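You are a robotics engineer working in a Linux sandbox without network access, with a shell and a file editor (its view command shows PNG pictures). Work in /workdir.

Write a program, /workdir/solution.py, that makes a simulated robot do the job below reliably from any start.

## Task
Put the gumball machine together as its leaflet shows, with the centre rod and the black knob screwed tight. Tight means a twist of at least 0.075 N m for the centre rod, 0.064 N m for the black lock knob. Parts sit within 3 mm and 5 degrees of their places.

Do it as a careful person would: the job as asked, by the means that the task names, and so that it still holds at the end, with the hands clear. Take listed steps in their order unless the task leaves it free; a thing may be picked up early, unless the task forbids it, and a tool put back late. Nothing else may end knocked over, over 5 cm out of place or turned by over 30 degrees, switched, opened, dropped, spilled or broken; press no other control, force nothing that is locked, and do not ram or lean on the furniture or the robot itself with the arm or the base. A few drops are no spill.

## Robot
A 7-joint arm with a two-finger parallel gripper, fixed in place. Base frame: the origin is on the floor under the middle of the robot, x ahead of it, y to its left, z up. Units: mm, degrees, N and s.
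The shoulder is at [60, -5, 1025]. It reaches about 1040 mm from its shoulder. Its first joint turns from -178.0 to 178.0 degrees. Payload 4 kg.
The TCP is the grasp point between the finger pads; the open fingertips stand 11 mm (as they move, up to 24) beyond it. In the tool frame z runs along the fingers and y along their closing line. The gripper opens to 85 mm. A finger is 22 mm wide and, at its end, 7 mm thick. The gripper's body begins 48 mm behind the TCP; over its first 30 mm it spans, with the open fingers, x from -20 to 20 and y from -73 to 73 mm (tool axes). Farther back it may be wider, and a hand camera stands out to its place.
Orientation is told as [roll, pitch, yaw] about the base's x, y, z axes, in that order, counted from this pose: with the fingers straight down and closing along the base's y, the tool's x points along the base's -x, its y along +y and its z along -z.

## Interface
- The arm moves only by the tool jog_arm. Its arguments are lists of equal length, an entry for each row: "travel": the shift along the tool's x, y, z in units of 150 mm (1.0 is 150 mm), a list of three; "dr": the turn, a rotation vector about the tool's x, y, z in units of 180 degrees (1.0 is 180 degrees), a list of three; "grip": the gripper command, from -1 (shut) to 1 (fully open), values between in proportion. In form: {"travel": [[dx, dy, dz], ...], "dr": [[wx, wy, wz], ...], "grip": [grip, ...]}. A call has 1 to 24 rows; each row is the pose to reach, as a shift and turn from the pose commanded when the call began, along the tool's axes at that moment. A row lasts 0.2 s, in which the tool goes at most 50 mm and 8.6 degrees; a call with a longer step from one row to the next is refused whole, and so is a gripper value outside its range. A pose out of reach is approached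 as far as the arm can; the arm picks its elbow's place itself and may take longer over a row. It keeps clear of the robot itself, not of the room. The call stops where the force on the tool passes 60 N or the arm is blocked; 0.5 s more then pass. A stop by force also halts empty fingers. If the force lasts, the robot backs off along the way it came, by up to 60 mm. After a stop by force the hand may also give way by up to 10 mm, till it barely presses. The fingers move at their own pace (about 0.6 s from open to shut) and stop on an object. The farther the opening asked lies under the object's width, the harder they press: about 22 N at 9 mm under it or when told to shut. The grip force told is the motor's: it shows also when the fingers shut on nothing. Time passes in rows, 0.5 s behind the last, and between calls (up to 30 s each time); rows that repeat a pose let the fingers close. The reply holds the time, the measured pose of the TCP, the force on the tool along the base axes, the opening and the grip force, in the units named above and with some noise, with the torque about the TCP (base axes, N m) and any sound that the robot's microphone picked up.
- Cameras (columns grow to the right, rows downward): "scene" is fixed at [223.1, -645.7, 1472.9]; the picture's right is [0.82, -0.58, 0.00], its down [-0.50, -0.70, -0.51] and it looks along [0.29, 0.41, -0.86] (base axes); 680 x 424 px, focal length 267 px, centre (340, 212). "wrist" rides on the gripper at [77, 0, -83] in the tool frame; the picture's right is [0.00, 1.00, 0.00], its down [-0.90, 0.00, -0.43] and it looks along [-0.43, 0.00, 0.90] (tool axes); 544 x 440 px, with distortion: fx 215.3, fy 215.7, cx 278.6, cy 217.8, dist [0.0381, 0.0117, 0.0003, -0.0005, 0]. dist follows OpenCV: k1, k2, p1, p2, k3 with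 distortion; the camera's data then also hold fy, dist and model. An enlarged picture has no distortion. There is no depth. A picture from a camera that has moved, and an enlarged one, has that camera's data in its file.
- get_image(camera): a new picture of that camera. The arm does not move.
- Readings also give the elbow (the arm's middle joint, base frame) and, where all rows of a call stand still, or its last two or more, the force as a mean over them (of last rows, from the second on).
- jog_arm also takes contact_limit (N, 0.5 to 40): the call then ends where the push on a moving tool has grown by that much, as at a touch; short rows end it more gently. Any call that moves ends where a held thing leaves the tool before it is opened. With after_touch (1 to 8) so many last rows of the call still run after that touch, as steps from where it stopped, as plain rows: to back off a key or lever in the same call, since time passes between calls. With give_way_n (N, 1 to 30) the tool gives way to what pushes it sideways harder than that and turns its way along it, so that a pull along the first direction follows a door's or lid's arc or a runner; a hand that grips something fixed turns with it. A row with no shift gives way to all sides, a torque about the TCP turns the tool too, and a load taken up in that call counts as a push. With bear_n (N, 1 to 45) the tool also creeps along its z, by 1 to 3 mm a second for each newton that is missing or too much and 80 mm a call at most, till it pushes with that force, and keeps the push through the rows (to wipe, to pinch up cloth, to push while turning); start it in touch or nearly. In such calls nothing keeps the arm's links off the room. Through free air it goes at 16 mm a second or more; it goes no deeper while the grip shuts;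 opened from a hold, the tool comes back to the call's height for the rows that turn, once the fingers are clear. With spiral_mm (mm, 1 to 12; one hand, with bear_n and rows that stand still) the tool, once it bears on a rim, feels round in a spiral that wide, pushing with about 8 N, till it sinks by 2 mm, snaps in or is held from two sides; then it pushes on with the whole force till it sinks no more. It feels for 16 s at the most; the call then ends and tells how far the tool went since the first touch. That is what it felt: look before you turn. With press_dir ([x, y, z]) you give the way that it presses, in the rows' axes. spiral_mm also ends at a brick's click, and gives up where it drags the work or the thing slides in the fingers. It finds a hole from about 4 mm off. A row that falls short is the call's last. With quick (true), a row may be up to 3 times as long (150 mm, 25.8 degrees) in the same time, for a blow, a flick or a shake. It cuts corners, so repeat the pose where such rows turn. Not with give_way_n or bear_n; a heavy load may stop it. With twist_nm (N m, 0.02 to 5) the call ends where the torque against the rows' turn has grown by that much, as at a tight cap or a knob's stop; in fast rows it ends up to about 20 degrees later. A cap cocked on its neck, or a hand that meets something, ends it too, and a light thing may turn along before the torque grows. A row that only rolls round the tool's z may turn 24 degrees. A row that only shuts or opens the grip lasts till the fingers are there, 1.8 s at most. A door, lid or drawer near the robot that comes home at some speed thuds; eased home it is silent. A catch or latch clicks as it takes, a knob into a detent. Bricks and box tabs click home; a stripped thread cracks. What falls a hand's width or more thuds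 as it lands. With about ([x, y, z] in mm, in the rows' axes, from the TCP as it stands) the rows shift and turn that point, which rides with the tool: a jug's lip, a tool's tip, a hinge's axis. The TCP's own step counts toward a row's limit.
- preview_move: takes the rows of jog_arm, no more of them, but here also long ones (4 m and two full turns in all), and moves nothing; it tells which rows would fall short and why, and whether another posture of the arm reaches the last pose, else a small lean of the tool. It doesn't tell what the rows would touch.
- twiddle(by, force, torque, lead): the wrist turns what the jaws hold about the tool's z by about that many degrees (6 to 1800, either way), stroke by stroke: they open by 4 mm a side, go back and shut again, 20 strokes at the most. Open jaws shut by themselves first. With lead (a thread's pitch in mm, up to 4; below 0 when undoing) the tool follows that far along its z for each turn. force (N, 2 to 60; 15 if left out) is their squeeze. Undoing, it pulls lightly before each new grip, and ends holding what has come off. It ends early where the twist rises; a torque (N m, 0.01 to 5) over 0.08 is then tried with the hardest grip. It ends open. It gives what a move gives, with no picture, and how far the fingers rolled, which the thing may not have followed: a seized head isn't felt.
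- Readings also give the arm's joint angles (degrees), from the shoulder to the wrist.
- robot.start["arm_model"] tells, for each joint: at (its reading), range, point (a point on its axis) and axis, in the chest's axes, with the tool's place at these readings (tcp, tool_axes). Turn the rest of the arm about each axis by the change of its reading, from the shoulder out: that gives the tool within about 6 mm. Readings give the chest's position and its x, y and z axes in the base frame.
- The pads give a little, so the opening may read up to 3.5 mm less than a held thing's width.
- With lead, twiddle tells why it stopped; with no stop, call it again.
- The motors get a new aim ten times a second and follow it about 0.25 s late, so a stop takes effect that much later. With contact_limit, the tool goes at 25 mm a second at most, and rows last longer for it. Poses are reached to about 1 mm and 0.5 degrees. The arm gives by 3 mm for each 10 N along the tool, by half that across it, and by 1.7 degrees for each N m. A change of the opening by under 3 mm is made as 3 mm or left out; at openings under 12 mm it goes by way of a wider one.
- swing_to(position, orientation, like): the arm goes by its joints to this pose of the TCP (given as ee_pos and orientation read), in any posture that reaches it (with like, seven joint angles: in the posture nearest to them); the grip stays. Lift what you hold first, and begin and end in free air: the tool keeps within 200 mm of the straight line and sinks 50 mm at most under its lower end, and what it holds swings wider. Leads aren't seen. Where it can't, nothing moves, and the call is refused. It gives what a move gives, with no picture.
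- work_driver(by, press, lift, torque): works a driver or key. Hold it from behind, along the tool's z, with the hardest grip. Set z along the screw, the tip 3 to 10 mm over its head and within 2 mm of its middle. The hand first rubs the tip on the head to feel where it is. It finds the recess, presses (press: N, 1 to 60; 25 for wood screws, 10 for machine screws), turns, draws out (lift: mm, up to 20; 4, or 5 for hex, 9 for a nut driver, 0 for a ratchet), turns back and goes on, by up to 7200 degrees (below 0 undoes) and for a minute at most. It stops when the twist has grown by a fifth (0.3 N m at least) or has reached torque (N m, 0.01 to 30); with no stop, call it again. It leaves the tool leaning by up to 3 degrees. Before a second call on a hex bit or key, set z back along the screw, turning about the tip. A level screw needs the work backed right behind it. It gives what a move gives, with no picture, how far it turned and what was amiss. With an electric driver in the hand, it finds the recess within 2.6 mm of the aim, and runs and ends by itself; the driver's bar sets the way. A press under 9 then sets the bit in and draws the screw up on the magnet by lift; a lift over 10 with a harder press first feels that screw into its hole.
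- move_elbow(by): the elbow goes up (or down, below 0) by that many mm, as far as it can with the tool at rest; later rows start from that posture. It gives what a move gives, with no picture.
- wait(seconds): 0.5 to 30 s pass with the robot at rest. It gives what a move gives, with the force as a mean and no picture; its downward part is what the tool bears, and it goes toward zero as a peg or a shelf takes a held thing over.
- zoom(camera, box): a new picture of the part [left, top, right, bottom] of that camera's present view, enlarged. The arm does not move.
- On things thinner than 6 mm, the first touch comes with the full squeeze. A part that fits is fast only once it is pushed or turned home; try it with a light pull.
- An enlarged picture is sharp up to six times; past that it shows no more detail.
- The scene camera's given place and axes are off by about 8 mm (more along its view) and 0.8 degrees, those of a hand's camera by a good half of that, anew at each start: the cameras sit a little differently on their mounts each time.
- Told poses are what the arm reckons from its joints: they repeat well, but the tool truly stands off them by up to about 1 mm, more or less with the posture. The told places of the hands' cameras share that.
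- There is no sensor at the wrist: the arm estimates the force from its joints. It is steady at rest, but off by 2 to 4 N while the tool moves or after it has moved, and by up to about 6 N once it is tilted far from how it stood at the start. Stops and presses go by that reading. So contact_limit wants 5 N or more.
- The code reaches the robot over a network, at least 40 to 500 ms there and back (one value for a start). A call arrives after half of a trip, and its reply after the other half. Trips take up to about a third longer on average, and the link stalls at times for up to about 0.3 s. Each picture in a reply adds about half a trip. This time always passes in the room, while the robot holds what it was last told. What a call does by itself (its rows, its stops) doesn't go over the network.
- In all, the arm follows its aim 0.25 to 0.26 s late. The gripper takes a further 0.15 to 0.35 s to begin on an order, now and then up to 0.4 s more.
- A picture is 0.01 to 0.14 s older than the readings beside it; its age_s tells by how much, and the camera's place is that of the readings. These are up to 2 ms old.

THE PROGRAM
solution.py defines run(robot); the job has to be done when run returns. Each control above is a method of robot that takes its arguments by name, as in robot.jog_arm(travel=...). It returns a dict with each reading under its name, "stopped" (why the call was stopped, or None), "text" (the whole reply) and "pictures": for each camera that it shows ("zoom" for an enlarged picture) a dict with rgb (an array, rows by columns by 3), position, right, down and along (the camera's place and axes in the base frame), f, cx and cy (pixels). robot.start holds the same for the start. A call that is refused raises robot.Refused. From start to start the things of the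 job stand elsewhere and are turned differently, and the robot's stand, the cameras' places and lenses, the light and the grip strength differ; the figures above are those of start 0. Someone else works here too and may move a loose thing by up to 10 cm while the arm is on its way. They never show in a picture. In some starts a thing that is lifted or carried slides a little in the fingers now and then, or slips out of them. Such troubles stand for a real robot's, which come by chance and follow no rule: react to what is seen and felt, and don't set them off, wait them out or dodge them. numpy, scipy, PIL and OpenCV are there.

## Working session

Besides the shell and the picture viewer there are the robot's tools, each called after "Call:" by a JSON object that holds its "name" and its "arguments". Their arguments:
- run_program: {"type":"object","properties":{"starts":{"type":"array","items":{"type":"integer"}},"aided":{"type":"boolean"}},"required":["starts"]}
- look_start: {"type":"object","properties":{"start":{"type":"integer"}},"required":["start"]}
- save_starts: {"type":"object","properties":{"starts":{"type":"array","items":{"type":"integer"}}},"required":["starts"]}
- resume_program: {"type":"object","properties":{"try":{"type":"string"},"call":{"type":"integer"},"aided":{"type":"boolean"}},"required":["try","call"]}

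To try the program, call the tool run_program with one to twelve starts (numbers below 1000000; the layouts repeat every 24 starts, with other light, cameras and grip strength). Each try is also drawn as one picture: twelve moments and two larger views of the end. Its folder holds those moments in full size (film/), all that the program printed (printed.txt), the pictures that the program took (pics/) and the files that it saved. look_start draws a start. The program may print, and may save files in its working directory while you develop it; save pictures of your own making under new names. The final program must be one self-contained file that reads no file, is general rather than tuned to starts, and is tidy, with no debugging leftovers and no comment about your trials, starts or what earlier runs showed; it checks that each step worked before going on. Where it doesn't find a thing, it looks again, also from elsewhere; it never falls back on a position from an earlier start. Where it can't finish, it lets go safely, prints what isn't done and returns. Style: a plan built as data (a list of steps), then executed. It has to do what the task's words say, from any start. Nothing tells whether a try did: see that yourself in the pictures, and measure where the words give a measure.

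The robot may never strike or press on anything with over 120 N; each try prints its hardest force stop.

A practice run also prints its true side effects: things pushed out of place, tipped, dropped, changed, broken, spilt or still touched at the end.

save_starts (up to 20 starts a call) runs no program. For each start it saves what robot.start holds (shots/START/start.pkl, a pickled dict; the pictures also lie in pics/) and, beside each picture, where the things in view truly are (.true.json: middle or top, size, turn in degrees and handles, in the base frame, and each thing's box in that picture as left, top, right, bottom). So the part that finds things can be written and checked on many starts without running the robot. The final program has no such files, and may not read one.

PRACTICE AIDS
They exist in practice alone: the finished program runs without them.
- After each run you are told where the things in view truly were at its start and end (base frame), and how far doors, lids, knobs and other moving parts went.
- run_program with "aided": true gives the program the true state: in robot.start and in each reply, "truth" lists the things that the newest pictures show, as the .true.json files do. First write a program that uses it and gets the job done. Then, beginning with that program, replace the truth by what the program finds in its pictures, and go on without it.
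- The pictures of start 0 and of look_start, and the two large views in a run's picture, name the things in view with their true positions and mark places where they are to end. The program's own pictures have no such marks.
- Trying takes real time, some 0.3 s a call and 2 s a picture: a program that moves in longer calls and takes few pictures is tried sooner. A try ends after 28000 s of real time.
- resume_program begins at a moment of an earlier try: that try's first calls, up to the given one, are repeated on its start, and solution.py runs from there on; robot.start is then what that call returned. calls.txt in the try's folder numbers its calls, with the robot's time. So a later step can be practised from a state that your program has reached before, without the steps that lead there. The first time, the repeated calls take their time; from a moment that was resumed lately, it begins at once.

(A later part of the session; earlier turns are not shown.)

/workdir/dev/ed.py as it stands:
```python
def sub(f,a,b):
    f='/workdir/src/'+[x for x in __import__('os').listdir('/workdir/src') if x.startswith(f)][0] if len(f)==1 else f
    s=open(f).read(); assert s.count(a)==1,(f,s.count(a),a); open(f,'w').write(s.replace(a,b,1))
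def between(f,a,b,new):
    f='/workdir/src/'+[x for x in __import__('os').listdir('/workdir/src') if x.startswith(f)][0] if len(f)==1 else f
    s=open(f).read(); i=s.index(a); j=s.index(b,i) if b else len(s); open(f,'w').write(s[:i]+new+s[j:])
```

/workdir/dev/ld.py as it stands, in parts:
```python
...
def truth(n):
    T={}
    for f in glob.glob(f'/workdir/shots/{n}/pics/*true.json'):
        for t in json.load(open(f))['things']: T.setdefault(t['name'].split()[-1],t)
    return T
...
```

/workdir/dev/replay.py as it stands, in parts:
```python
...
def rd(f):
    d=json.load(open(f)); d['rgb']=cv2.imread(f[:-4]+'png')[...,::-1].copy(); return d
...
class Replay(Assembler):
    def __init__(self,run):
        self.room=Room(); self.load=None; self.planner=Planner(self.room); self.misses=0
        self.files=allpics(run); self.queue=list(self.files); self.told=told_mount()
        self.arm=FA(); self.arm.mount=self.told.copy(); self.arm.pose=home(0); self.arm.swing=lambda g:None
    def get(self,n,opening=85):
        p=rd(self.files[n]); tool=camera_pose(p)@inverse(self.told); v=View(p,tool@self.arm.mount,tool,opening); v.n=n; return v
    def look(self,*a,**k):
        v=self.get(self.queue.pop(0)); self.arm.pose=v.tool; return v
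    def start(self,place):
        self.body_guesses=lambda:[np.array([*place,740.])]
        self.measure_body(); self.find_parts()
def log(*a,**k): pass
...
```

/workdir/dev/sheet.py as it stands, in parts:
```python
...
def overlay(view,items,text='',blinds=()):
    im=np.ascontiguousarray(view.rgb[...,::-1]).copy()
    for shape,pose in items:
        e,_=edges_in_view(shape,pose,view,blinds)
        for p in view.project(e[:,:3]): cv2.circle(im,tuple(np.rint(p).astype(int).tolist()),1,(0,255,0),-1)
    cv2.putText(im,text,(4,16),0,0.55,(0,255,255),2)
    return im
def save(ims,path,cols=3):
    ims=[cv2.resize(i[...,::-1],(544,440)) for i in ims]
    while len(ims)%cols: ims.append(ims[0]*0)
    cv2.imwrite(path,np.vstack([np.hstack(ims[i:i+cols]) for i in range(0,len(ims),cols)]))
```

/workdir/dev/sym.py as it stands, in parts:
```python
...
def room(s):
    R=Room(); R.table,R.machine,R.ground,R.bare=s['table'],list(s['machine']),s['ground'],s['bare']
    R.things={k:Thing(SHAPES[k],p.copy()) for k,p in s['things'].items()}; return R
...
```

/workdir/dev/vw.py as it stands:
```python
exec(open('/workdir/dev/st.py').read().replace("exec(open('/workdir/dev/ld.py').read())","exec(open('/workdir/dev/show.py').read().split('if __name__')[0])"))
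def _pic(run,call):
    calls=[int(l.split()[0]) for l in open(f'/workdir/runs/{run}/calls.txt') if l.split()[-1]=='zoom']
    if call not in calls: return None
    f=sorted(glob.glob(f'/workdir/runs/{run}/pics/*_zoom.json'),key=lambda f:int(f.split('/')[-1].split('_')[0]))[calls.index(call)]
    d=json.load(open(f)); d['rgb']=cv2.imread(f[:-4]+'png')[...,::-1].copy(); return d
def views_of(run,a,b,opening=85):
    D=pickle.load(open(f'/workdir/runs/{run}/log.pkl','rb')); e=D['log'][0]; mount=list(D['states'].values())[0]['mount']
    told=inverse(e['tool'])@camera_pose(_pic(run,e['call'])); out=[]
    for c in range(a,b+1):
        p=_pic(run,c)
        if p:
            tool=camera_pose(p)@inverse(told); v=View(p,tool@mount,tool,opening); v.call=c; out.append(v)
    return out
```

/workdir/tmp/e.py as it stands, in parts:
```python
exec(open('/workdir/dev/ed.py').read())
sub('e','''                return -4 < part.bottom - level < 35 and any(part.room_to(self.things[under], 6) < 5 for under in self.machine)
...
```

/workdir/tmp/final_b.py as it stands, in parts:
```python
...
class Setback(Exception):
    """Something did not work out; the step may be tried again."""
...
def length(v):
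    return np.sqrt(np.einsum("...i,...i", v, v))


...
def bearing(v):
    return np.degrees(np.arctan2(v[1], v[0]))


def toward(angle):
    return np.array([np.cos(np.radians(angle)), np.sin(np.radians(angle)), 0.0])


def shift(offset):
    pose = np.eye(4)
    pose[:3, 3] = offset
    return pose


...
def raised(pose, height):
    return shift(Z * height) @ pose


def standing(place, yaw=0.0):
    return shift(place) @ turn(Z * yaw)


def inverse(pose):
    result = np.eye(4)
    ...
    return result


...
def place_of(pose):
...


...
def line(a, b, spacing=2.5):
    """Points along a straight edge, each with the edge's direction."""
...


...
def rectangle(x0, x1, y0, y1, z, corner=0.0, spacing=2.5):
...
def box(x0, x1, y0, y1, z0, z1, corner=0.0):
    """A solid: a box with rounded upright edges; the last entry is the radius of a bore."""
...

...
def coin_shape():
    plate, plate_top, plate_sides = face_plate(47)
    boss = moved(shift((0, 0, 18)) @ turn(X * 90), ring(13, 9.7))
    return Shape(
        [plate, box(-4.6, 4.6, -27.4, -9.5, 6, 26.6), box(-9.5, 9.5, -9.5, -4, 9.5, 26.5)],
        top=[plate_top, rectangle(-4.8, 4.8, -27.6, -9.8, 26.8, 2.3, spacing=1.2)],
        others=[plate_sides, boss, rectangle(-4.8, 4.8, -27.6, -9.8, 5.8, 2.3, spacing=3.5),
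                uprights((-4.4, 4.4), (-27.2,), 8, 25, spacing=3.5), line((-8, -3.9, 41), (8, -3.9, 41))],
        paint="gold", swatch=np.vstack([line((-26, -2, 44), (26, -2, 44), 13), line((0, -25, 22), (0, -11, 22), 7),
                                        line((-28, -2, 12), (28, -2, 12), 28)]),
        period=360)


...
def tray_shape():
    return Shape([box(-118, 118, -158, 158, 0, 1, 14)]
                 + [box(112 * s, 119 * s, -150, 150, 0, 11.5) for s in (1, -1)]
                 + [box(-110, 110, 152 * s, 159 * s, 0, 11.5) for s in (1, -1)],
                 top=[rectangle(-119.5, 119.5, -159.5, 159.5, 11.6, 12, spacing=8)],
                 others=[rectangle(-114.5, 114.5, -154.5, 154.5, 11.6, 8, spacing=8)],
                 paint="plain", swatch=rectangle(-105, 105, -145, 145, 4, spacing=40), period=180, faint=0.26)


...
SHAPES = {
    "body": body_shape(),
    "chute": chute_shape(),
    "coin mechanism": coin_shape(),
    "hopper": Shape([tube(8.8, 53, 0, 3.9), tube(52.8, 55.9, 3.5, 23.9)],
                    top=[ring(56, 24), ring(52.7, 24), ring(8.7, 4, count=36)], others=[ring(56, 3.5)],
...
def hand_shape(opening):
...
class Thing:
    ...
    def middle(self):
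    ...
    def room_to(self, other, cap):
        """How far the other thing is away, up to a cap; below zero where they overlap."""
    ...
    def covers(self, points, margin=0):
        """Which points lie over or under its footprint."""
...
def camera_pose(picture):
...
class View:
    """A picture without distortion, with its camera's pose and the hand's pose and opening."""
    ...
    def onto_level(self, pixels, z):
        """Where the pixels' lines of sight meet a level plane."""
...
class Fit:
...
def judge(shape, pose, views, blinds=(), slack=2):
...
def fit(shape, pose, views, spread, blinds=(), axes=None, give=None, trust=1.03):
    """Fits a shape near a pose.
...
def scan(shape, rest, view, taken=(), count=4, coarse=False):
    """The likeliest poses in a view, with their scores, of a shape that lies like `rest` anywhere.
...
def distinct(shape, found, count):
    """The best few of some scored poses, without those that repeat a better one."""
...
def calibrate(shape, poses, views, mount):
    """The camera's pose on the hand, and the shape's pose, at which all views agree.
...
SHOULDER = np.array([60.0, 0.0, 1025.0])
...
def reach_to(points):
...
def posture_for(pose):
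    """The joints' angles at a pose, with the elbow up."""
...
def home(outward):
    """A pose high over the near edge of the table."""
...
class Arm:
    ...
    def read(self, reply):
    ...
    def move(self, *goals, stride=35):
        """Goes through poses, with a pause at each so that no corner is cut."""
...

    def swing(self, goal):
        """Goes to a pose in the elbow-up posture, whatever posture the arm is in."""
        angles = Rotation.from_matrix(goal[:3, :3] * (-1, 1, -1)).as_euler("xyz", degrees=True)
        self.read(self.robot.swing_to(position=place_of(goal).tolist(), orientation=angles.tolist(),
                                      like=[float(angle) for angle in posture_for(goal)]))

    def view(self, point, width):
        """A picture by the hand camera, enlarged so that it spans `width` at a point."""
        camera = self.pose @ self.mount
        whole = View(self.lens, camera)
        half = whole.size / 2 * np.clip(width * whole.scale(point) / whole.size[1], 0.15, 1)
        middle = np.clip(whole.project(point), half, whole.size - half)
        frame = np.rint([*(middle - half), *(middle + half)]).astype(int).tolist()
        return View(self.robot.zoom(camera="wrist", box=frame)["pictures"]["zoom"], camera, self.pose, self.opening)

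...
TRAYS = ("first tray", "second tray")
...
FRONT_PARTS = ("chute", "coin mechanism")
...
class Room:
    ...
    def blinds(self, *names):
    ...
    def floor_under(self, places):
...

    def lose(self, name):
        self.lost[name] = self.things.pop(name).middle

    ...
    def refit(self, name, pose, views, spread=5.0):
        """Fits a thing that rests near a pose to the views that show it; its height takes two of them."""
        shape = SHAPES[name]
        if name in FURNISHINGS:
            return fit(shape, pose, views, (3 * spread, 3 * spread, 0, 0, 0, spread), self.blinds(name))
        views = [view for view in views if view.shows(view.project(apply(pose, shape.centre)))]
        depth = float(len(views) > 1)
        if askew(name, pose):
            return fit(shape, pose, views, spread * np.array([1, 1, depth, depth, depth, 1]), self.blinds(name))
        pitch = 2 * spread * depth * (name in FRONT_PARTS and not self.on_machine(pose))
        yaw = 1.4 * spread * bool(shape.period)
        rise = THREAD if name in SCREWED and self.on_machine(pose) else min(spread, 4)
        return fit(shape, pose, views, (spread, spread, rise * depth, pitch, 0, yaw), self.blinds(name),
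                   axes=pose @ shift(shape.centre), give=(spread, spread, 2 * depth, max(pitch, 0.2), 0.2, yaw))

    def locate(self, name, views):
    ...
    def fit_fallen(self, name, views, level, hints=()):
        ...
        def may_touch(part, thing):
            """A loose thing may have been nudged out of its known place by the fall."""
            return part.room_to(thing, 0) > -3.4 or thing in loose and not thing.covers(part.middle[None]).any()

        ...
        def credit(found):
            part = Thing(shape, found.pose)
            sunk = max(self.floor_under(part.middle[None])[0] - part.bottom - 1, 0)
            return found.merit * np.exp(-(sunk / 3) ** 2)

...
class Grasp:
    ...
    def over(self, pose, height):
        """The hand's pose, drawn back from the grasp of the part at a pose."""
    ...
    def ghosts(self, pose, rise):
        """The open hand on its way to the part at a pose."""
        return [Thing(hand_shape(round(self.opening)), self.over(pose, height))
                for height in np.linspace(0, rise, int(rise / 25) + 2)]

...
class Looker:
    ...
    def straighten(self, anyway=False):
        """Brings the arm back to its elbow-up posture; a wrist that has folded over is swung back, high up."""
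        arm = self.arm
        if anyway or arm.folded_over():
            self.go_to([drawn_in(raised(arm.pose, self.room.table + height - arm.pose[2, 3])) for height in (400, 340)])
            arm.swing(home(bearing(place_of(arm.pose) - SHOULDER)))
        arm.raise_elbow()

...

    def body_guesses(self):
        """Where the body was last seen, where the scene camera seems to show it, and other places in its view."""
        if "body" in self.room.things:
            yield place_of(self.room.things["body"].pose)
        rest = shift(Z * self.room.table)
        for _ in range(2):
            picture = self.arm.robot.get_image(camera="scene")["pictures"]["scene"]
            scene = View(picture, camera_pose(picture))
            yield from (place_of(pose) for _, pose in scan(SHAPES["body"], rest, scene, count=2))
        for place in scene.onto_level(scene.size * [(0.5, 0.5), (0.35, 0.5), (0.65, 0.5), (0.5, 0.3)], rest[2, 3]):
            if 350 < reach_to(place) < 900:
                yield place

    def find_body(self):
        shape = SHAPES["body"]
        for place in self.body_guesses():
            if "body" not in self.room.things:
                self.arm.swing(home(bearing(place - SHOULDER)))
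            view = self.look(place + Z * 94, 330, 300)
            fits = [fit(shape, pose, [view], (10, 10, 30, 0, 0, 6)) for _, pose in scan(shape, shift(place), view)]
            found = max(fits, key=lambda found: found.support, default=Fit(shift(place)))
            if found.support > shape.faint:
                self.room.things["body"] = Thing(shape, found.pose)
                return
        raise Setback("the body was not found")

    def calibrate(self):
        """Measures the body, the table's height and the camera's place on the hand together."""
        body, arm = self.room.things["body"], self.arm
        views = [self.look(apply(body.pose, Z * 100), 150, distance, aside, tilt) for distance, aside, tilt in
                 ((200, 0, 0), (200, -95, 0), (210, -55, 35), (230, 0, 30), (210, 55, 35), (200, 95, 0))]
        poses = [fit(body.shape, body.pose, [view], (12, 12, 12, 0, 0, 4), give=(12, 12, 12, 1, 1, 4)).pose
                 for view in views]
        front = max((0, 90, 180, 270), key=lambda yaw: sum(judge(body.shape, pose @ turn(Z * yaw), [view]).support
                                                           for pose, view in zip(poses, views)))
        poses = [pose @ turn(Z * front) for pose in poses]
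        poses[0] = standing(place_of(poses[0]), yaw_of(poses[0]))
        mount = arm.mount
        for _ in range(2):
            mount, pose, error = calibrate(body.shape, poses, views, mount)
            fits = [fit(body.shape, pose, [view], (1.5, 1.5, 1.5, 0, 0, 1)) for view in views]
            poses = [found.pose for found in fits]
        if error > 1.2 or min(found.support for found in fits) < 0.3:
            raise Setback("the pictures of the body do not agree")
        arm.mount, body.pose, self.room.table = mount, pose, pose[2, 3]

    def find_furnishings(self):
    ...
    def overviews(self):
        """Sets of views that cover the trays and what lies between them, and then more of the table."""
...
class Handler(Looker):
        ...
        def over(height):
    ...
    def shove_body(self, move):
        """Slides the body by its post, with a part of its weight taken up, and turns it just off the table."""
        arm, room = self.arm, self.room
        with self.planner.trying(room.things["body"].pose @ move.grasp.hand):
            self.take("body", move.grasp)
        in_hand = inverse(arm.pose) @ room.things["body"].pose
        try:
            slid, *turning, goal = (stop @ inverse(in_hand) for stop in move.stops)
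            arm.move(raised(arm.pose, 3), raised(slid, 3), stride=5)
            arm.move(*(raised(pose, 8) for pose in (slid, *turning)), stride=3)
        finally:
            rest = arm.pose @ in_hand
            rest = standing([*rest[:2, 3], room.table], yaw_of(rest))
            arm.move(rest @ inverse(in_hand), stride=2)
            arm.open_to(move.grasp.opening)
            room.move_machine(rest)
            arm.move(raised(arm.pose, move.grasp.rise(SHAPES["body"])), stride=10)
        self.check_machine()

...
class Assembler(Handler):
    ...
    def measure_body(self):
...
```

```bash
cd /workdir; head -20 runs/048_start23/calls.txt; cat runs/048_start23/pics/000_scene.json; echo; cat > tmp/t3.py <<'E'
exec(open('/workdir/dev/replay.py').read())
ims=[]
for run in ('048_start23','048_start47','048_start71'):
    p=rd(f'/workdir/runs/{run}/pics/001_scene.json'); v=View(p,camera_pose(p)); t=time.time()
    g=scan(SHAPES['body'],shift(Z*740),v,count=6); print(run,time.time()-t)
    for s,pose in g: print('  ',round(s,3),place_of(pose),'reach',round(reach_to(place_of(pose))),'bearing',round(bearing(place_of(pose)-SHOULDER)))
    print('  centre',v.onto_level(v.size*[(0.5,0.5)],740))
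    ims.append(overlay(v,[(SHAPES['body'],pose) for s,pose in g[:2]],text=run))
    w=rd(f'/workdir/runs/{run}/pics/000_wrist.json'); print(w['position'],w['along']); ims.append(w['rgb'])
save(ims,'tmp/a.png',2)
E
python tmp/t3.py
```

```text
1 0.1 s get_image
2 13.5 s swing_to
3 15.8 s jog_arm
4 16.0 s zoom
5 19.9 s swing_to
6 22.2 s jog_arm
7 22.3 s zoom
8 23.6 s get_image
9 27.0 s swing_to
10 29.2 s jog_arm
11 29.3 s zoom
12 33.3 s swing_to
13 35.7 s jog_arm
14 35.8 s zoom
15 44.5 s swing_to
16 46.1 s jog_arm
17 46.2 s zoom
18 47.6 s get_image
19 54.9 s swing_to
20 57.2 s jog_arm
{"position": [396.4, 643.0, 1314.5], "right": [-0.8896, 0.4568, 0.0], "down": [0.3023, 0.5886, -0.7498], "along": [-0.3425, -0.667, -0.6617], "f": 253.7, "cx": 340.0, "cy": 212.0, "age_s": 0.048}
048_start23 0.5651986598968506
   0.408 [-908.72 -546.28  740.  ] reach 1112 bearing -151
   0.398 [-919.72 -534.07  740.  ] reach 1116 bearing -151
   0.378 [586.42  31.3  740.  ] reach 527 bearing 3
   0.361 [-352.96 -383.76  740.  ] reach 564 bearing -137
   0.358 [584.44  26.18 740.  ] reach 525 bearing 3
   0.357 [-340.37 -393.6   740.  ] reach 561 bearing -135
  centre [[ 98.69  66.97 740.  ]]
[383.1, -9.6, 1123.1] [0.4301, 0.0001, -0.9028]
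048_start47 0.6292474269866943
   0.45 [576.69  52.41 740.  ] reach 519 bearing 6
   0.437 [584.46  49.41 740.  ] reach 527 bearing 5
   0.435 [578.56  52.99 740.  ] reach 521 bearing 6
   0.4 [580.19  46.22 740.  ] reach 522 bearing 5
   0.341 [481.39 362.76 740.  ] reach 556 bearing 41
   0.3 [485.16 360.83 740.  ] reach 558 bearing 40
  centre [[698.21  80.07 740.  ]]
[382.1, -15.2, 1112.2] [0.4302, 0.0003, -0.9028]
048_start71 0.41510725021362305
   0.563 [579.81  33.53 740.  ] reach 521 bearing 4
   0.554 [583.46  31.98 740.  ] reach 524 bearing 3
   0.531 [585.9   30.38 740.  ] reach 527 bearing 3
   0.529 [577.18  34.21 740.  ] reach 518 bearing 4
   0.438 [578.61  41.92 740.  ] reach 520 bearing 5
   0.378 [528.06 114.58 740.  ] reach 482 bearing 14
  centre [[1320.92  187.3   740.  ]]
[371.9, -104.1, 1118.0] [0.4312, 0.0005, -0.9023]
```

View /workdir/runs/048_start23/pics/001_scene.png

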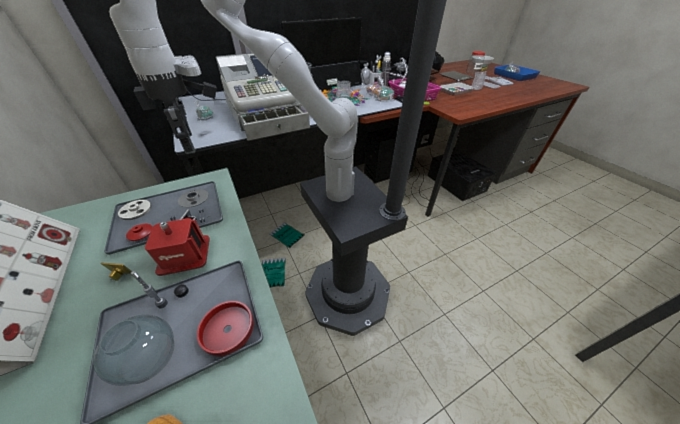

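```bash
cd /workdir; ls runs/048_start69 runs/047* | head -30; sed -n 50,100p src/f_grasps.py; cat > tmp/t4.py <<'E'
exec(open('/workdir/dev/replay.py').read())
for n in range(20):
    T=truth(n); s=pickle.load(open(f'shots/{n}/start.pkl','rb')); b=T.get('body'); 
    if b: 
        p=np.array(b.get('middle') or b.get('top')); print(n,'body',round(bearing(p-SHOULDER)),round(reach_to(p)),'hand',round(bearing(np.array(s['ee_pos'])-SHOULDER)),end=' | ')
print()
R=Replay('048_start69'); m,tb,P,g,b=pickle.load(open('tmp/r69.pkl','rb')); R.arm.mount=m; room=R.room; room.table=tb
room.things={k:Thing(SHAPES[k],p) for k,p in P.items()}
vs=[R.get(n) for n in (31,34,37,39,42,44)]
sh=SHAPES['first tray']; bl=room.blinds('second tray')
for dy in range(-6,9,2):
    print(dy,[round(judge(sh,P['second tray']@shift((dx,dy,0)),vs,bl).support,2) for dx in range(-6,9,2)])
tp=standing(np.array([579,-333,tb]),45.)
print(place_of(inverse(P['second tray'])@tp))
ims=[]
for n in (806,808,811,44,42,37):
    v=R.get(n,45); ims.append(overlay(v,[(sh,tp)],text=str(n)))
save(ims,'tmp/a.png',3)
E
python tmp/t4.py
```

```text
runs/047_start97:
calls.txt
film
film.png
log.pkl
log.txt
pics
printed.txt
solution.py

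runs/048_start69:
calls.txt
film
film.png
pics
printed.txt
solution.py

def pinch(point, facing, tilt, width, spare, drawback, seats=True):
    """The grasp over a point that reaches down to that point's level."""
    aside = np.clip(tilt / 2, -5, 5)
    tips = np.array(point) + Z * (11 - abs(aside)) * abs(np.sin(np.radians(tilt)))
    hand = hand_pose(tips, facing, tilt) @ shift((aside, 0, -finger_length(width)))
    return Grasp(hand, width, width + 2 * spare, drawback, seats)


def round_grasps(width, level, tilts, spare=7, seats=True):
    return [pinch(Z * level, facing, tilt, width, spare, tilt / 8, seats)
            for tilt in tilts for facing in range(0, 360, 15)]


def front_grasps(width, levels, setback, height):
    """By what stands out in front of the face plate, or, just to move the part, by the plate's top or ends."""
    return ([pinch((0, -setback - 16 * np.cos(np.radians(tilt)), level), 90, tilt, width, 5, abs(tilt - 19) / 10 + rank)
             for rank, level in enumerate(levels) for tilt in (19, 14, 26)]
            + [pinch((0, -2, height - 12), facing, tilt, 5, 7, 1 + abs(tilt) / 10, seats=False)
               for facing in (0, 180) for tilt in (0, 15, -15)]
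            + [pinch((0, -2, height - 16), facing, tilt, 60, 6, 2 + tilt / 10, seats=False)
               for facing in (90, 270) for tilt in (0, 15, 25)])


GRASPS = {
    "body": round_grasps(16, 101, (0, 10, 20)),
    "chute": front_grasps(34, (4, 8), 11, 35),
    "coin mechanism": front_grasps(10, (9, 15), 12, 47),
    "hopper": [pinch(toward(facing + side) * 54.2 + Z * 8, facing, tilt, 5, 7, tilt / 8)
               for tilt in (0, 15) for facing in range(0, 360, 15) for side in (90, -90)],
    "dosing wheel": round_grasps(29.5, 11.5, (0, 8, 15, 22, 30)),
    "brush plate": round_grasps(40, 4.7, (0, 8, 15, 22)),
    "centre rod": round_grasps(16, 59, [0]) + [replace(grasp, drawback=8) for grasp in round_grasps(16, 59, [18])],
    "globe": round_grasps(58, 97.5, (0, 6, 12, 18)),
    "lid": round_grasps(26, 17, (0, 8, 15, 22)),
    "knob": round_grasps(28.5, 2.5, [0], 5) + round_grasps(28.5, 9.5, (0, 15), 5, seats=False),
}

# Where a part that has fallen over can be pinched: the point, the closing line and the width.
PINCHES = {
    "chute": [((0, -16, 10), X, 34), ((0, -25, 9.8), Z, 16), ((0, -2, 9), X, 60), ((0, -2, 26), X, 60),
              *(((x, -2, 17.5), Z, 35) for x in (-22, 0, 22)),
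              *(((x, -2, z), Y, 5) for x, z in ((-25, 18), (25, 18), (0, 30)))],
    "coin mechanism": [((0, -19, 16), X, 10), ((0, -19, 16.3), Z, 21), ((0, -2, 12), X, 60), ((0, -2, 35), X, 60),
                       *(((x, -2, 23.5), Z, 47) for x in (-20, 0, 20)),
                       *(((x, -2, z), Y, 5) for x, z in ((-24, 12), (24, 12), (-24, 35), (24, 35), (0, 41)))],
    "centre rod": [(Z * z, toward(angle), width) for z, width in ((55, 16), (27, 8), (84, 8), (102, 8), (120, 8))
                   for angle in range(0, 180, 15)],
    "knob": [(Z * 7, toward(angle), 28.5) for angle in range(0, 180, 15)],
}
# How far that point lies from the middle of the pads' width, and from their ends.Traceback (most recent call last):
  File "/workdir/tmp/t4.py", line 5, in <module>
    p=np.array(b.get('middle') or b.get('top')); print(n,'body',round(bearing(p-SHOULDER)),round(reach_to(p)),'hand',round(bearing(np.array(s['ee_pos'])-SHOULDER)),end=' | ')
                                                                              ~^~~~~~~~~
TypeError: unsupported operand type(s) for -: 'NoneType' and 'float'
```

View /workdir/tmp/a.png

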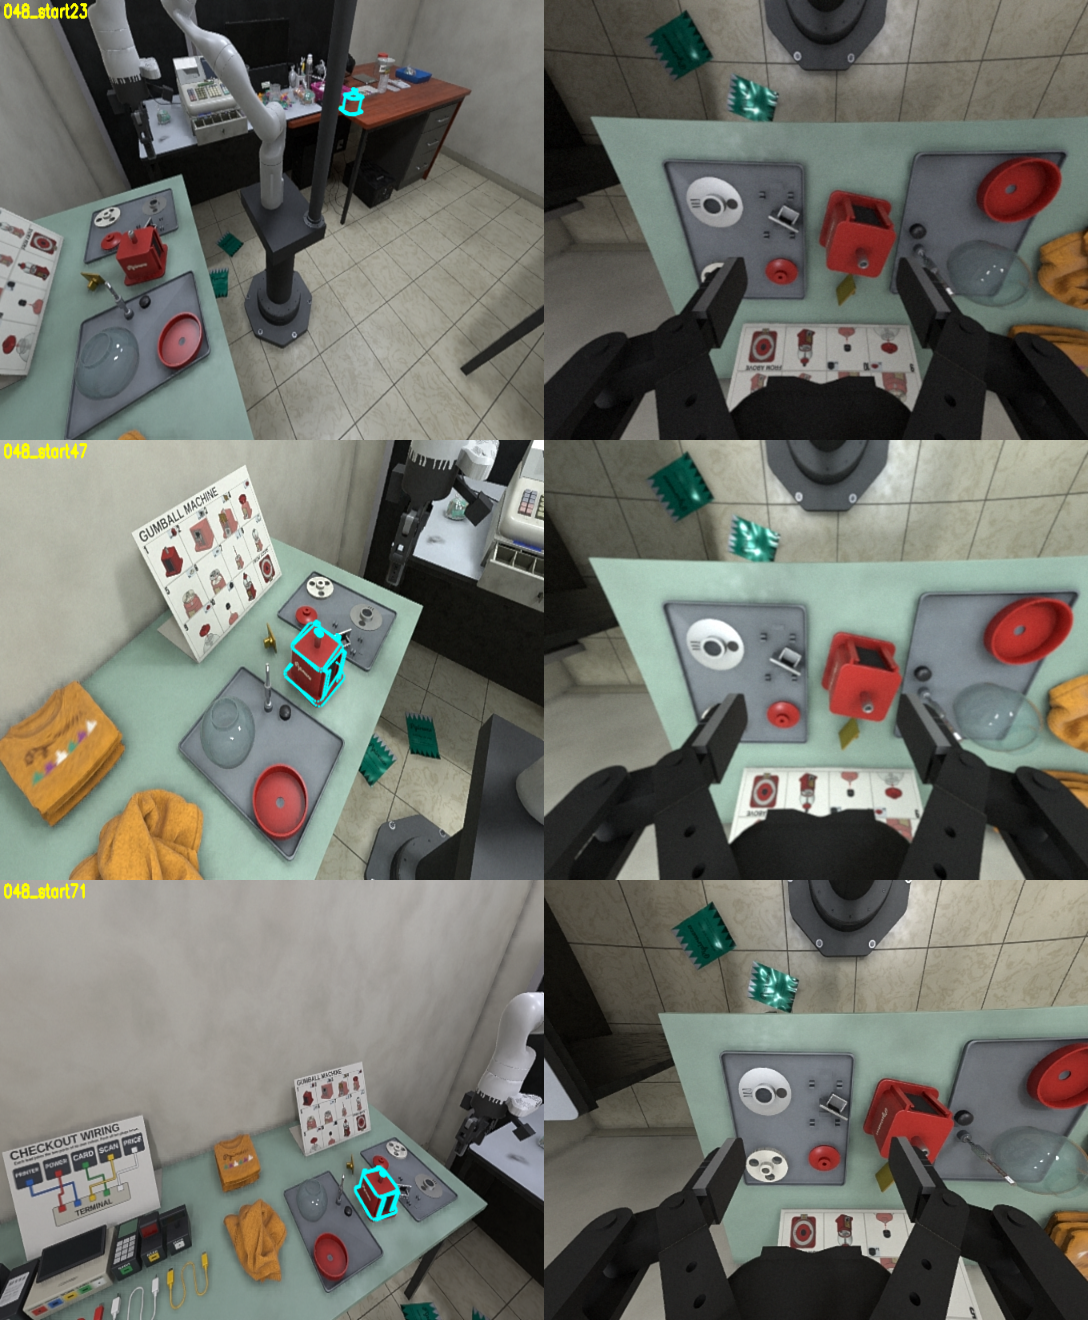

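```bash
cd /workdir; python - <<'E'
import json,glob
print([t for t in json.load(open(glob.glob('/workdir/shots/0/pics/*scene*true.json')[0]))['things'] if 'body' in t['name']])
E
sed -i "s/p=np.array(b.get('middle') or b.get('top'))/p=np.array([v for k,v in b.items() if isinstance(v,list) and len(v)==3][0])/" tmp/t4.py; python tmp/t4.py
```

```text
[{'name': 'red machine body', 'centre': [435.0, -524.0, 804.0], 'size': [120.0, 126.0, 129.0], 'yaw': -134.0, 'tilt': 0, 'foot_top_z': [740.0, 869.0], 'box': [358, 247, 408, 302]}]
0 body -54 644 hand -27 | 1 body -67 616 hand -114 | 2 body -54 543 hand -94 | 3 body -52 641 hand -57 | 4 body -53 649 hand -2 | 5 body -55 547 hand -94 | 6 body -62 671 hand -98 | 7 body -67 620 hand -87 | 8 body -57 686 hand -102 | 9 body -54 575 hand -80 | 10 body -54 547 hand -72 | 11 body -55 604 hand -62 | 12 body -62 625 hand -73 | 13 body -64 583 hand -30 | 14 body -68 492 hand -18 | 15 body -49 626 hand -11 | 16 body -57 631 hand -23 | 17 body -62 616 hand -65 | 18 body -71 563 hand -36 | 19 body -53 629 hand -7 | 
-6 [np.float64(0.24), np.float64(0.26), np.float64(0.31), np.float64(0.35), np.float64(0.32), np.float64(0.36), np.float64(0.29), np.float64(0.21)]
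-4 [np.float64(0.25), np.float64(0.27), np.float64(0.31), np.float64(0.36), np.float64(0.32), np.float64(0.37), np.float64(0.28), np.float64(0.21)]
-2 [np.float64(0.27), np.float64(0.3), np.float64(0.35), np.float64(0.39), np.float64(0.36), np.float64(0.41), np.float64(0.32), np.float64(0.25)]
0 [np.float64(0.32), np.float64(0.35), np.float64(0.4), np.float64(0.44), np.float64(0.41), np.float64(0.45), np.float64(0.37), np.float64(0.29)]
2 [np.float64(0.29), np.float64(0.31), np.float64(0.36), np.float64(0.41), np.float64(0.37), np.float64(0.42), np.float64(0.34), np.float64(0.26)]
4 [np.float64(0.28), np.float64(0.3), np.float64(0.36), np.float64(0.41), np.float64(0.37), np.float64(0.42), np.float64(0.33), np.float64(0.26)]
6 [np.float64(0.27), np.float64(0.29), np.float64(0.35), np.float64(0.4), np.float64(0.37), np.float64(0.41), np.float64(0.32), np.float64(0.25)]
8 [np.float64(0.22), np.float64(0.25), np.float64(0.3), np.float64(0.34), np.float64(0.31), np.float64(0.35), np.float64(0.27), np.float64(0.21)]
[2.73 4.14 0.  ]
```

View /workdir/tmp/a.png

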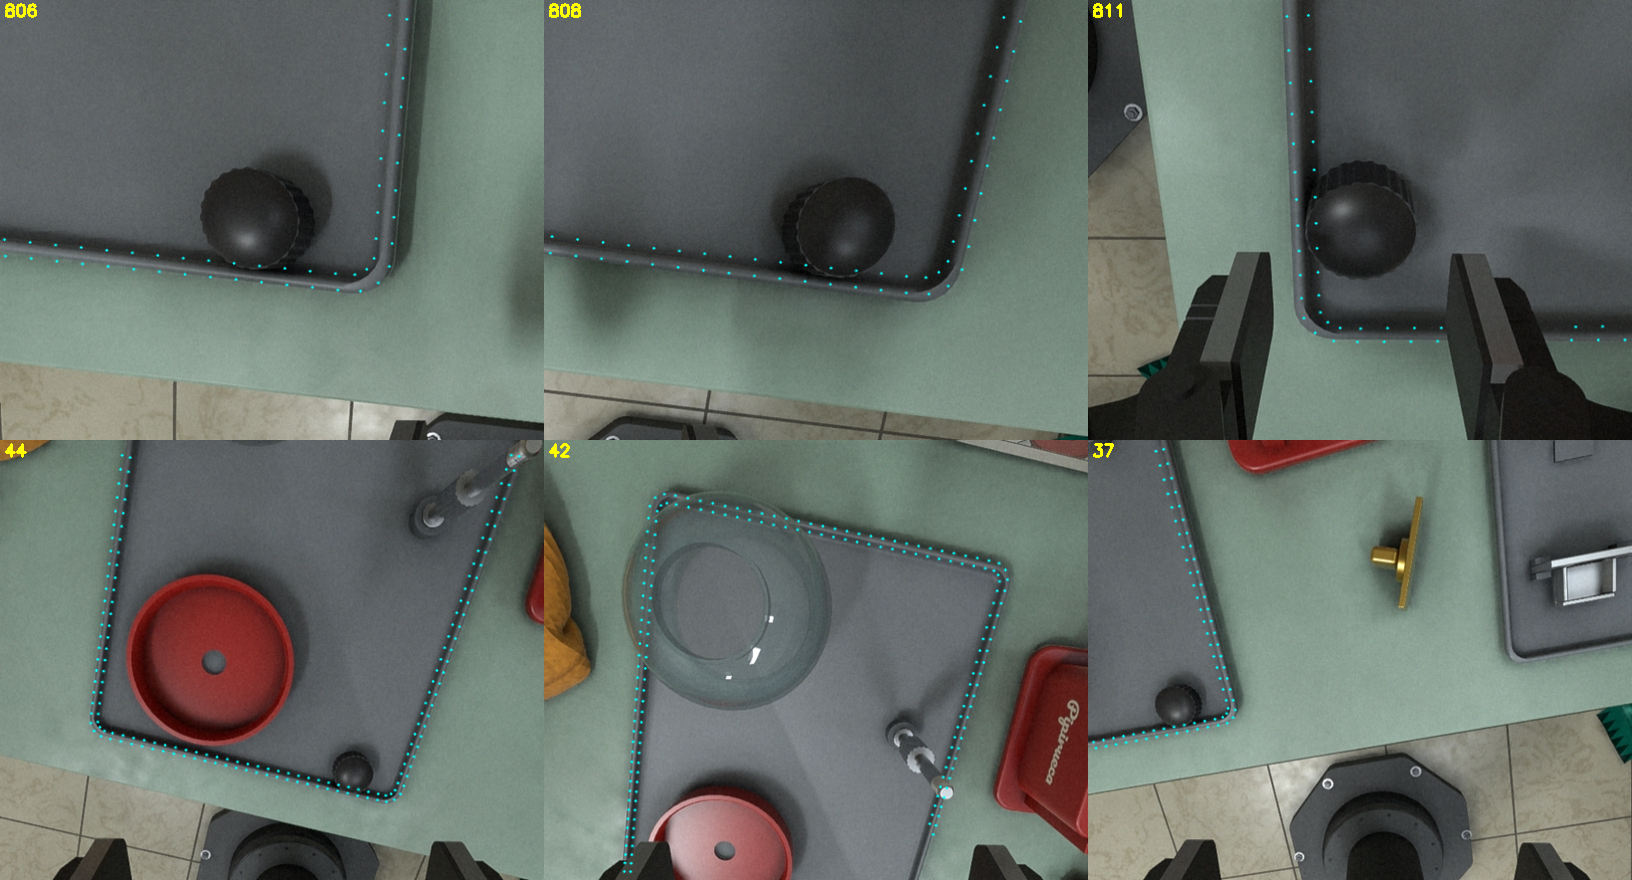

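```bash
cd /workdir; nproc; cat > tmp/t5.py <<'E'
exec(open('/workdir/dev/replay.py').read())
def say(*a): pass
import os
from multiprocessing import Pool
def variant(o,i,z,zi=None,bottom=False):
    s=tray_shape(); s.top=rectangle(-o,o,-o-40,o+40,z,12,spacing=8)
    s.others=rectangle(-i,i,-i-40,i+40,zi or z,9,spacing=8) if i else np.zeros((0,6))
    if bottom: s.others=np.vstack([s.others,rectangle(-o,o,-o-40,o+40,0.3,12,spacing=8)])
    return s
V={'old':tray_shape(),'117':variant(119.8,117,11.6),'116.3':variant(119.5,116.3,11.6),'outer':variant(119.8,0,11.2),'117b':variant(119.8,117,11.6,bottom=True),'117z10':variant(119.8,117,10.5)}
def job(a):
    run,trays,body=a
    try:
        R=Replay(run); R.body_guesses=lambda:[np.array([*body[:2],740.])]; R.measure_body(); R.find_furnishings()
        vs=next(R.overviews()); out=[]
        for name in TRAYS:
            p=R.room.things[name].pose; t=min(trays,key=lambda t:length((np.array(t)-place_of(p))[:2]))
            if length((np.array(t)-place_of(p))[:2])>30: continue
            row=[]
            for k,s in V.items():
                f=fit(s,p,vs,(6,6,0,0,0,2),R.room.blinds(name)); row+=[length((place_of(f.pose)-t)[:2]),f.support]
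            out.append((run,row))
        return out
    except Exception as e: return [(run,repr(e))]
jobs=[('048_start69',[(579,-333,749)],(469,-526))]
for n in range(20):
    runs=sorted(glob.glob(f'runs/0*_start{n}')); trays=[t['centre'] for f in glob.glob(f'shots/{n}/pics/*true.json') for t in json.load(open(f))['things'] if 'tray' in t['name']]
    if runs and trays and int(runs[-1][5:8])>=20: jobs.append((runs[-1][5:],trays,truth(n)['body']['centre']))
print(list(V),len(jobs))
rows=[]
for o in Pool(os.cpu_count()).map(job,jobs[:16],1):
    for r,row in o:
        print(r,row if isinstance(row,str) else np.array(row)); 
        if not isinstance(row,str): rows.append(row)
print(np.mean(rows,0)); print(np.max(rows,0))
E
time OMP_NUM_THREADS=1 timeout 280 python tmp/t5.py
```

```text
2
['old', '117', '116.3', 'outer', '117b', '117z10'] 15
048_start69 [4.97 0.44 1.97 0.45 0.63 0.44 4.18 0.43 2.41 0.43 4.46 0.45]
031_start0 [4.95 0.59 3.52 0.58 1.85 0.56 5.46 0.63 4.18 0.58 5.39 0.61]
031_start2 [3.44 0.51 2.01 0.55 1.88 0.57 3.27 0.53 1.57 0.53 2.28 0.51]
025_start3 [3.66 0.56 0.52 0.59 0.56 0.59 5.22 0.53 0.53 0.55 4.49 0.52]
025_start3 [4.58 0.53 0.94 0.54 1.19 0.55 4.96 0.54 0.92 0.52 4.22 0.54]
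025_start5 [2.36 0.49 1.27 0.49 2.38 0.5  2.67 0.47 2.62 0.47 3.23 0.46]
026_start6 [5.02 0.48 2.51 0.49 0.97 0.5  5.62 0.49 2.53 0.45 4.14 0.42]
028_start9 [3.16 0.53 1.38 0.55 1.11 0.55 2.48 0.49 1.44 0.51 2.3  0.45]
029_start10 Setback('the body was not found')
028_start11 [2.49 0.5  0.45 0.5  2.37 0.5  4.92 0.47 0.47 0.47 4.7  0.45]
028_start11 [2.6  0.52 2.1  0.5  1.42 0.5  3.39 0.57 1.57 0.5  3.34 0.55]
027_start12 [4.06 0.49 1.07 0.51 0.85 0.53 4.45 0.47 1.17 0.48 4.19 0.46]
027_start12 [3.2  0.53 0.76 0.53 0.99 0.54 3.64 0.52 0.94 0.51 2.56 0.5 ]
027_start13 [3.45 0.58 0.78 0.58 1.15 0.58 4.11 0.64 2.24 0.57 3.98 0.62]
027_start14 [6.66 0.56 5.19 0.57 3.65 0.54 6.72 0.63 4.32 0.56 6.66 0.61]
031_start16 [3.39 0.52 1.52 0.5  1.3  0.49 3.73 0.51 0.9  0.46 3.49 0.5 ]
030_start18 [2.7  0.53 1.16 0.51 2.13 0.53 3.14 0.58 2.74 0.51 3.08 0.56]
031_start19 [1.72 0.54 0.92 0.53 2.55 0.54 2.36 0.57 2.38 0.53 2.2  0.55]
[3.67 0.52 1.65 0.53 1.59 0.53 4.14 0.53 1.94 0.51 3.81 0.52]
[6.66 0.59 5.19 0.59 3.65 0.59 6.72 0.64 4.32 0.58 6.66 0.62]
real	1m10.838s
user	2m15.036s
sys	0m1.042s
```

```bash
cd /workdir; cat dev/ed.py; cat > tmp/e1.py <<'E'
exec(open('/workdir/dev/ed.py').read())
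sub('b','''[box(112 * s, 119 * s, -150, 150, 0, 11.5) for s in (1, -1)]''','''[box(113.5 * s, 120 * s, -151, 151, 0, 11.5) for s in (1, -1)]''')
sub('b','''[box(-110, 110, 152 * s, 159 * s, 0, 11.5) for s in (1, -1)]''','''[box(-111, 111, 153.5 * s, 160 * s, 0, 11.5) for s in (1, -1)]''')
sub('b','''top=[rectangle(-119.5, 119.5, -159.5, 159.5, 11.6, 12, spacing=8)]''','''top=[rectangle(-119.6, 119.6, -159.6, 159.6, 11.7, 12, spacing=8)]''')
sub('b','''others=[rectangle(-114.5, 114.5, -154.5, 154.5, 11.6, 8, spacing=8)]''','''others=[rectangle(-116.5, 116.5, -156.5, 156.5, 11.7, 9, spacing=8)]''')
sub('b','''line((-28, -2, 12), (28, -2, 12), 28)]),
        period=360)''','''line((-28, -2, 12), (28, -2, 12), 28)]),
        period=360, sure=0.38)''')
between('d','''    def swing(self, goal):''','''    def view(self, point, width):''','''    def swing_home(self, outward):
        """Goes, arc by arc, to the home pose at a bearing and into the elbow-up posture."""
        start = bearing(place_of(self.pose) - SHOULDER)
        for goal in map(home, np.linspace(start, outward, int(abs(outward - start) / 65) + 2)[1:]):
            angles = Rotation.from_matrix(goal[:3, :3] * (-1, 1, -1)).as_euler("xyz", degrees=True)
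            self.read(self.robot.swing_to(position=place_of(goal).tolist(), orientation=angles.tolist(),
                                          like=[float(angle) for angle in posture_for(goal)]))

''')
sub('h','''arm.swing(home(bearing(place_of(arm.pose) - SHOULDER)))''','''arm.swing_home(bearing(place_of(arm.pose) - SHOULDER))''')
between('h','''    def body_guesses(self):''','''    def calibrate(self):''','''    def body_guesses(self):
        """Where the body was last seen, where the cameras seem to show it, and a fan of places before the arm."""
        room, arm = self.room, self.arm
        if "body" in room.things:
            yield place_of(room.things["body"].pose)
        ahead = bearing(np.array(arm.robot.start["ee_pos"]) - SHOULDER)
        picture = arm.robot.get_image(camera="scene")["pictures"]["scene"]
        guesses = [guess for view in (View(picture, camera_pose(picture)), arm.view(place_of(arm.pose), 2000))
                   for guess in scan(SHAPES["body"], shift(Z * room.table), view, count=10)]
        places = [place_of(pose) for _, pose in distinct(SHAPES["body"], guesses, 20)]
        yield from [place for place in places
                    if 350 < reach_to(place) < 900 and abs(bearing(place - SHOULDER) - ahead) < 80][:3]
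        inward = -1 if ahead > 0 else 1
        for angle in (0, 22, -22, 44, -44, 66):
            yield SHOULDER * (1, 1, 0) + Z * room.table + toward(ahead + inward * angle) * 590

    def find_body(self):
        shape = SHAPES["body"]
        for place in self.body_guesses():
            try:
                if "body" not in self.room.things:
                    self.arm.swing_home(bearing(place - SHOULDER))
                view = self.look(place + Z * 94, 330, 300)
            except (Setback, self.arm.robot.Refused):
                continue
            fits = [fit(shape, pose, [view], (10, 10, 30, 0, 0, 6)) for _, pose in scan(shape, shift(place), view)]
            found = max(fits, key=lambda found: found.support, default=Fit(shift(place)))
            log("body", "body", found, found.pose, view)  # DEV
            if found.support > shape.faint:
                self.room.things["body"] = Thing(shape, found.pose)
                return
        raise Setback("the body was not found")

''')
sub('f','''        """The open hand on its way to the part at a pose."""
        return [Thing(hand_shape(round(self.opening)), self.over(pose, height))
                for height in np.linspace(0, rise, int(rise / 25) + 2)]''','''        """The open hand on its way to the part at a pose, and the hand as it closes."""
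        stages = [(self.opening, height) for height in np.linspace(0, rise, int(rise / 25) + 2)] + [(self.width + 2, 0)]
        return [Thing(hand_shape(round(opening)), self.over(pose, height)) for opening, height in stages]''')
sub('e','''        return fit(shape, pose, views, (spread, spread, rise * depth, pitch, 0, yaw), self.blinds(name),
                   axes=pose @ shift(shape.centre), give=(spread, spread, 2 * depth, max(pitch, 0.2), 0.2, yaw))
''','''        found = fit(shape, pose, views, (spread, spread, rise * depth, pitch, 0, yaw), self.blinds(name),
                    axes=pose @ shift(shape.centre), give=(spread, spread, 2 * depth, max(pitch, 0.2), 0.2, yaw))
        part = Thing(shape, found.pose)
        return replace(found, pose=raised(found.pose, max(self.sunk(part) - 0.5, 0) * (name not in FRONT_PARTS)))
''')
sub('e','''    def lose(self, name):''','''    def sunk(self, part):
        """How far a part seems to reach into the table or the tray under it."""
        return self.floor_under(part.middle[None])[0] - part.bottom

    def lose(self, name):''')
sub('e','''            part = Thing(shape, found.pose)
            sunk = max(self.floor_under(part.middle[None])[0] - part.bottom - 1, 0)
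            return found.merit * np.exp(-(sunk / 3) ** 2)''','''            return found.merit * np.exp(-(max(self.sunk(Thing(shape, found.pose)) - 1, 0) / 3) ** 2)''')
sub('e','''            """A loose thing may have been nudged out of its known place by the fall."""
            return part.room_to(thing, 0) > -3.4 or thing in loose and not thing.covers(part.middle[None]).any()''','''            """A tray's rim is known only roughly, and a loose thing may have been nudged by the fall."""
            return (part.room_to(thing, 0) > (-7 if thing in self.trays() else -3.4)
                    or thing in loose and not thing.covers(part.middle[None]).any())''')
sub('i','''slid, *turning, goal = (stop @ inverse(in_hand) for stop in move.stops)''','''slid, *turning = (stop @ inverse(in_hand) for stop in move.stops[:-1])''')
E
python tmp/e1.py; grep -n "swing" src/*.py; grep -n "ghosts\[" src/*.py; sed -n 150,270p src/g_plans.py; sed -i 's/self.arm.swing=lambda g:None/self.arm.swing_home=lambda g:None; self.arm.robot=FA; FA.Refused=KeyError/' dev/replay.py
```

```text
def sub(f,a,b):
    f='/workdir/src/'+[x for x in __import__('os').listdir('/workdir/src') if x.startswith(f)][0] if len(f)==1 else f
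    s=open(f).read(); assert s.count(a)==1,(f,s.count(a),a); open(f,'w').write(s.replace(a,b,1))
def between(f,a,b,new):
    f='/workdir/src/'+[x for x in __import__('os').listdir('/workdir/src') if x.startswith(f)][0] if len(f)==1 else f
    s=open(f).read(); i=s.index(a); j=s.index(b,i) if b else len(s); open(f,'w').write(s[:i]+new+s[j:])
src/b_models.py:292:    """How far the fingertips stand beyond the TCP; they swing forward as they close."""
src/d_arm.py:160:    def swing_home(self, outward):
src/d_arm.py:165:            self.read(self.robot.swing_to(position=place_of(goal).tolist(), orientation=angles.tolist(),
src/h_looking.py:43:            arm.swing_home(bearing(place_of(arm.pose) - SHOULDER))
src/h_looking.py:100:                    self.arm.swing_home(bearing(place - SHOULDER))
src/j_assembly.py:52:                say("grasp", move.cost, "roll", roll_of(move.ghosts[0].pose), "tilt", 180 - lean_of(move.grasp.hand))  # DEV
        bare = room.bare - size
        places, bare = room.ground[bare > 2], bare[bare > 2]
        gaps = KDTree(np.vstack([other.points for other in others])).query(places + Z * shape.centre[2])[0]
        costs = (length(places - place_of(room.things["body"].pose)) / 150 + ((reach_to(places) - 580) / 85) ** 2
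                 - np.minimum(bare, 15) / 5 - np.minimum(gaps - size, 50) / 8)
        places = places[np.argsort(costs)]
        while len(places):
            pose = standing(places[0], bearing(places[0] - SHOULDER) - 90) @ shift(-shape.centre * (1, 1, 0))
            if all(Thing(shape, pose).room_to(other, 6) > 5 for other in others):
                yield pose
            places = places[length(places - places[0]) > 15]

    def parking(self, name, takes, keep_clear=()):
        """A move that goes on from one of some takes to a free spot, from which the part can be seated."""
        shape, sag = SHAPES[name], turn(X * FRONT_SAG * (name in FRONT_PARTS), Y * -4)
        spots = islice(self.spots(name, keep_clear, shape.high[0]), 40) if takes else ()
        for limit, spot in product((3.5, np.inf), spots):
            for yaws in ([0], [-40, 40], [-80, 80]) if shape.period == 360 else [range(0, 360, 30)]:
                goals = [turn(Z * yaw, apply(spot, shape.centre)) @ spot for yaw in yaws]
                move = self.leaving(name, takes[:12], goals, HOVER + shape.high[2], ())
                if move and move.cost < takes[0].cost + limit and any(
                        take.grasp.seats and take.cost < limit and self.stays_open(name, take)
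                        for take in self.taking(name, move.stops[0] @ sag)):
                    return move
        return None

    def laying(self, name, options, keep_clear):
        """A move that leaves a part on a free spot; each option is a take and an attitude to leave the part in.

        A part that is left lying is turned so that the next grasp can stand it up.
        """
        def effort(option):
            take, part = option
            return take.cost + lean_of(part.pose) / 4 + (take.grasp.tilt(part.pose) / 35) ** 2

        shape = SHAPES[name]
        options = [(take, part, None if lean_of(part.pose) < 60 else righting_grasps(name, part))
                   for take, part in sorted(options, key=effort)[:10]]
        spots = islice(self.spots(name, keep_clear, 0.9 * shape.radius), 15)
        for limit, spot, (take, part, onward) in product((5, np.inf), spots, options):
            centre = apply(spot, shape.centre * (1, 1, 0))
            rest = shift(centre - [*part.middle[:2], part.bottom]) @ part.pose
            goals = [turn(Z * yaw, centre) @ rest for yaw in range(0, 360, 20)]
            goals = [goal for goal in goals if onward is None
                     or sum(awkwardness(goal @ grasp.hand) < limit for grasp in onward) > len(onward) * 0.6]
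            move = self.leaving(name, [take], goals, take.grasp.rise(shape), ())
            if move and move.cost < take.cost + limit and (
                    onward is None or len(self.taking(name, move.stops[0], (), lambda *_: onward)) > len(onward) * 0.4):
                return move
        return None

    def righting(self, name, takes, keep_clear=()):
        """A move that stands a fallen part up or, where that is awkward and for the rod, lays it on its side."""
        upright = [(take, part) for take in takes if name != "centre rod" for part in standing_ends(name, take.grasp)]
        lying = [(take, Thing(SHAPES[name], leaning_in(take.grasp, 90))) for take in takes]
        choices = ([(take, part) for take, part in upright if take.cost < 9],
                   [(take, part) for take, part in lying if take.grasp.clears_ground(part)], upright)
        return next(filter(None, (self.laying(name, options, keep_clear) for options in choices)), None)

    def setting_aside(self, name, keep_clear, yielding=()):
        """The best move that takes a part from where it lies to a free spot."""
        pose = self.room.things[name].pose
        return (self.parking(name, self.taking(name, pose, yielding), keep_clear)
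                or self.righting(name, self.taking(name, pose, yielding, slanting_grasps), keep_clear))

    def workability(self, body):
        """What the first and the last step cost with the body at a pose."""
        cost = 0.0
        for step in (PLAN[-1], PLAN[0]):
            takes = [Move(grasp.drawback, grasp, [], []) for grasp in GRASPS[step.part][:3]]
            move = self.seating(step, takes, body, self.movable())
            if move is None:
                return np.inf
            cost += move.cost - 9 * len(self.in_the_way(move, step.part))
        return cost

    def shoving(self):
        """The best move that slides and turns the body to where it can be worked on."""
        room = self.room
        body = room.things["body"]
        takes = self.taking("body", body.pose, self.movable())

        def sweep(start, offset, spin):
            shares = np.linspace(0, 1, int(max(length(offset) / 15, abs(spin) / 9)) + 2)
            return [shift(offset * share) @ start @ turn(Z * spin * share) for share in shares]

        def surcharge(move):
            slid, goal = move.stops
            poses = sweep(body.pose, place_of(slid - body.pose), 0)
            cost = room.crowding([Thing(body.shape, pose) for pose in (goal, slid)], [*room.machine, *self.movable()])
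            cost += self.workability(goal) if cost < np.inf else 0
            if cost == np.inf:
                return cost
            spin = wrap(yaw_of(goal) - yaw_of(slid))
            turning = sweep(slid, 0 * Z, spin)
            if room.crowding([Thing(body.shape, pose) for pose in turning], [*room.machine, *self.movable()]) > 2:
                turning = [raised(pose, CLEAR_OF_RIMS) for pose in turning]
                cost += 3 + max(reach_to(place_of(slid)) - 590, 0) / 5
            move.stops = [slid, *turning, goal]
            strains = [take.cost + awkwardness(*(pose @ take.grasp.hand for pose in (*turning[::3], goal)))
                       for take in takes]
            if min(strains) == np.inf:
                return np.inf
            move.grasp = takes[np.argmin(strains)].grasp
            move.ghosts = [Thing(body.shape, pose) for pose in poses[1:] + turning]
            move.ghosts += [Thing(hand_shape(30), pose @ move.grasp.hand) for pose in poses + turning]
            return cost + room.crowding(move.ghosts, room.machine, self.movable())

        moves = []
        for offset in np.mgrid[-130:131:10, -130:131:10, 0:1].reshape(3, -1).T if takes else ():
            slid = shift(offset) @ body.pose
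            square = wrap(bearing(place_of(slid) - SHOULDER) - 90 - yaw_of(slid))
            for spin in {0, *(15 * round(wrap(square + aside) / 15) for aside in range(-45, 46, 15))}:
                cost = length(offset) / 40 + abs(spin) / 120 + abs(wrap(spin - square)) / 60
                moves.append(Move(cost, None, [slid, slid @ turn(Z * spin)], []))
        return cheapest(moves, surcharge)
```

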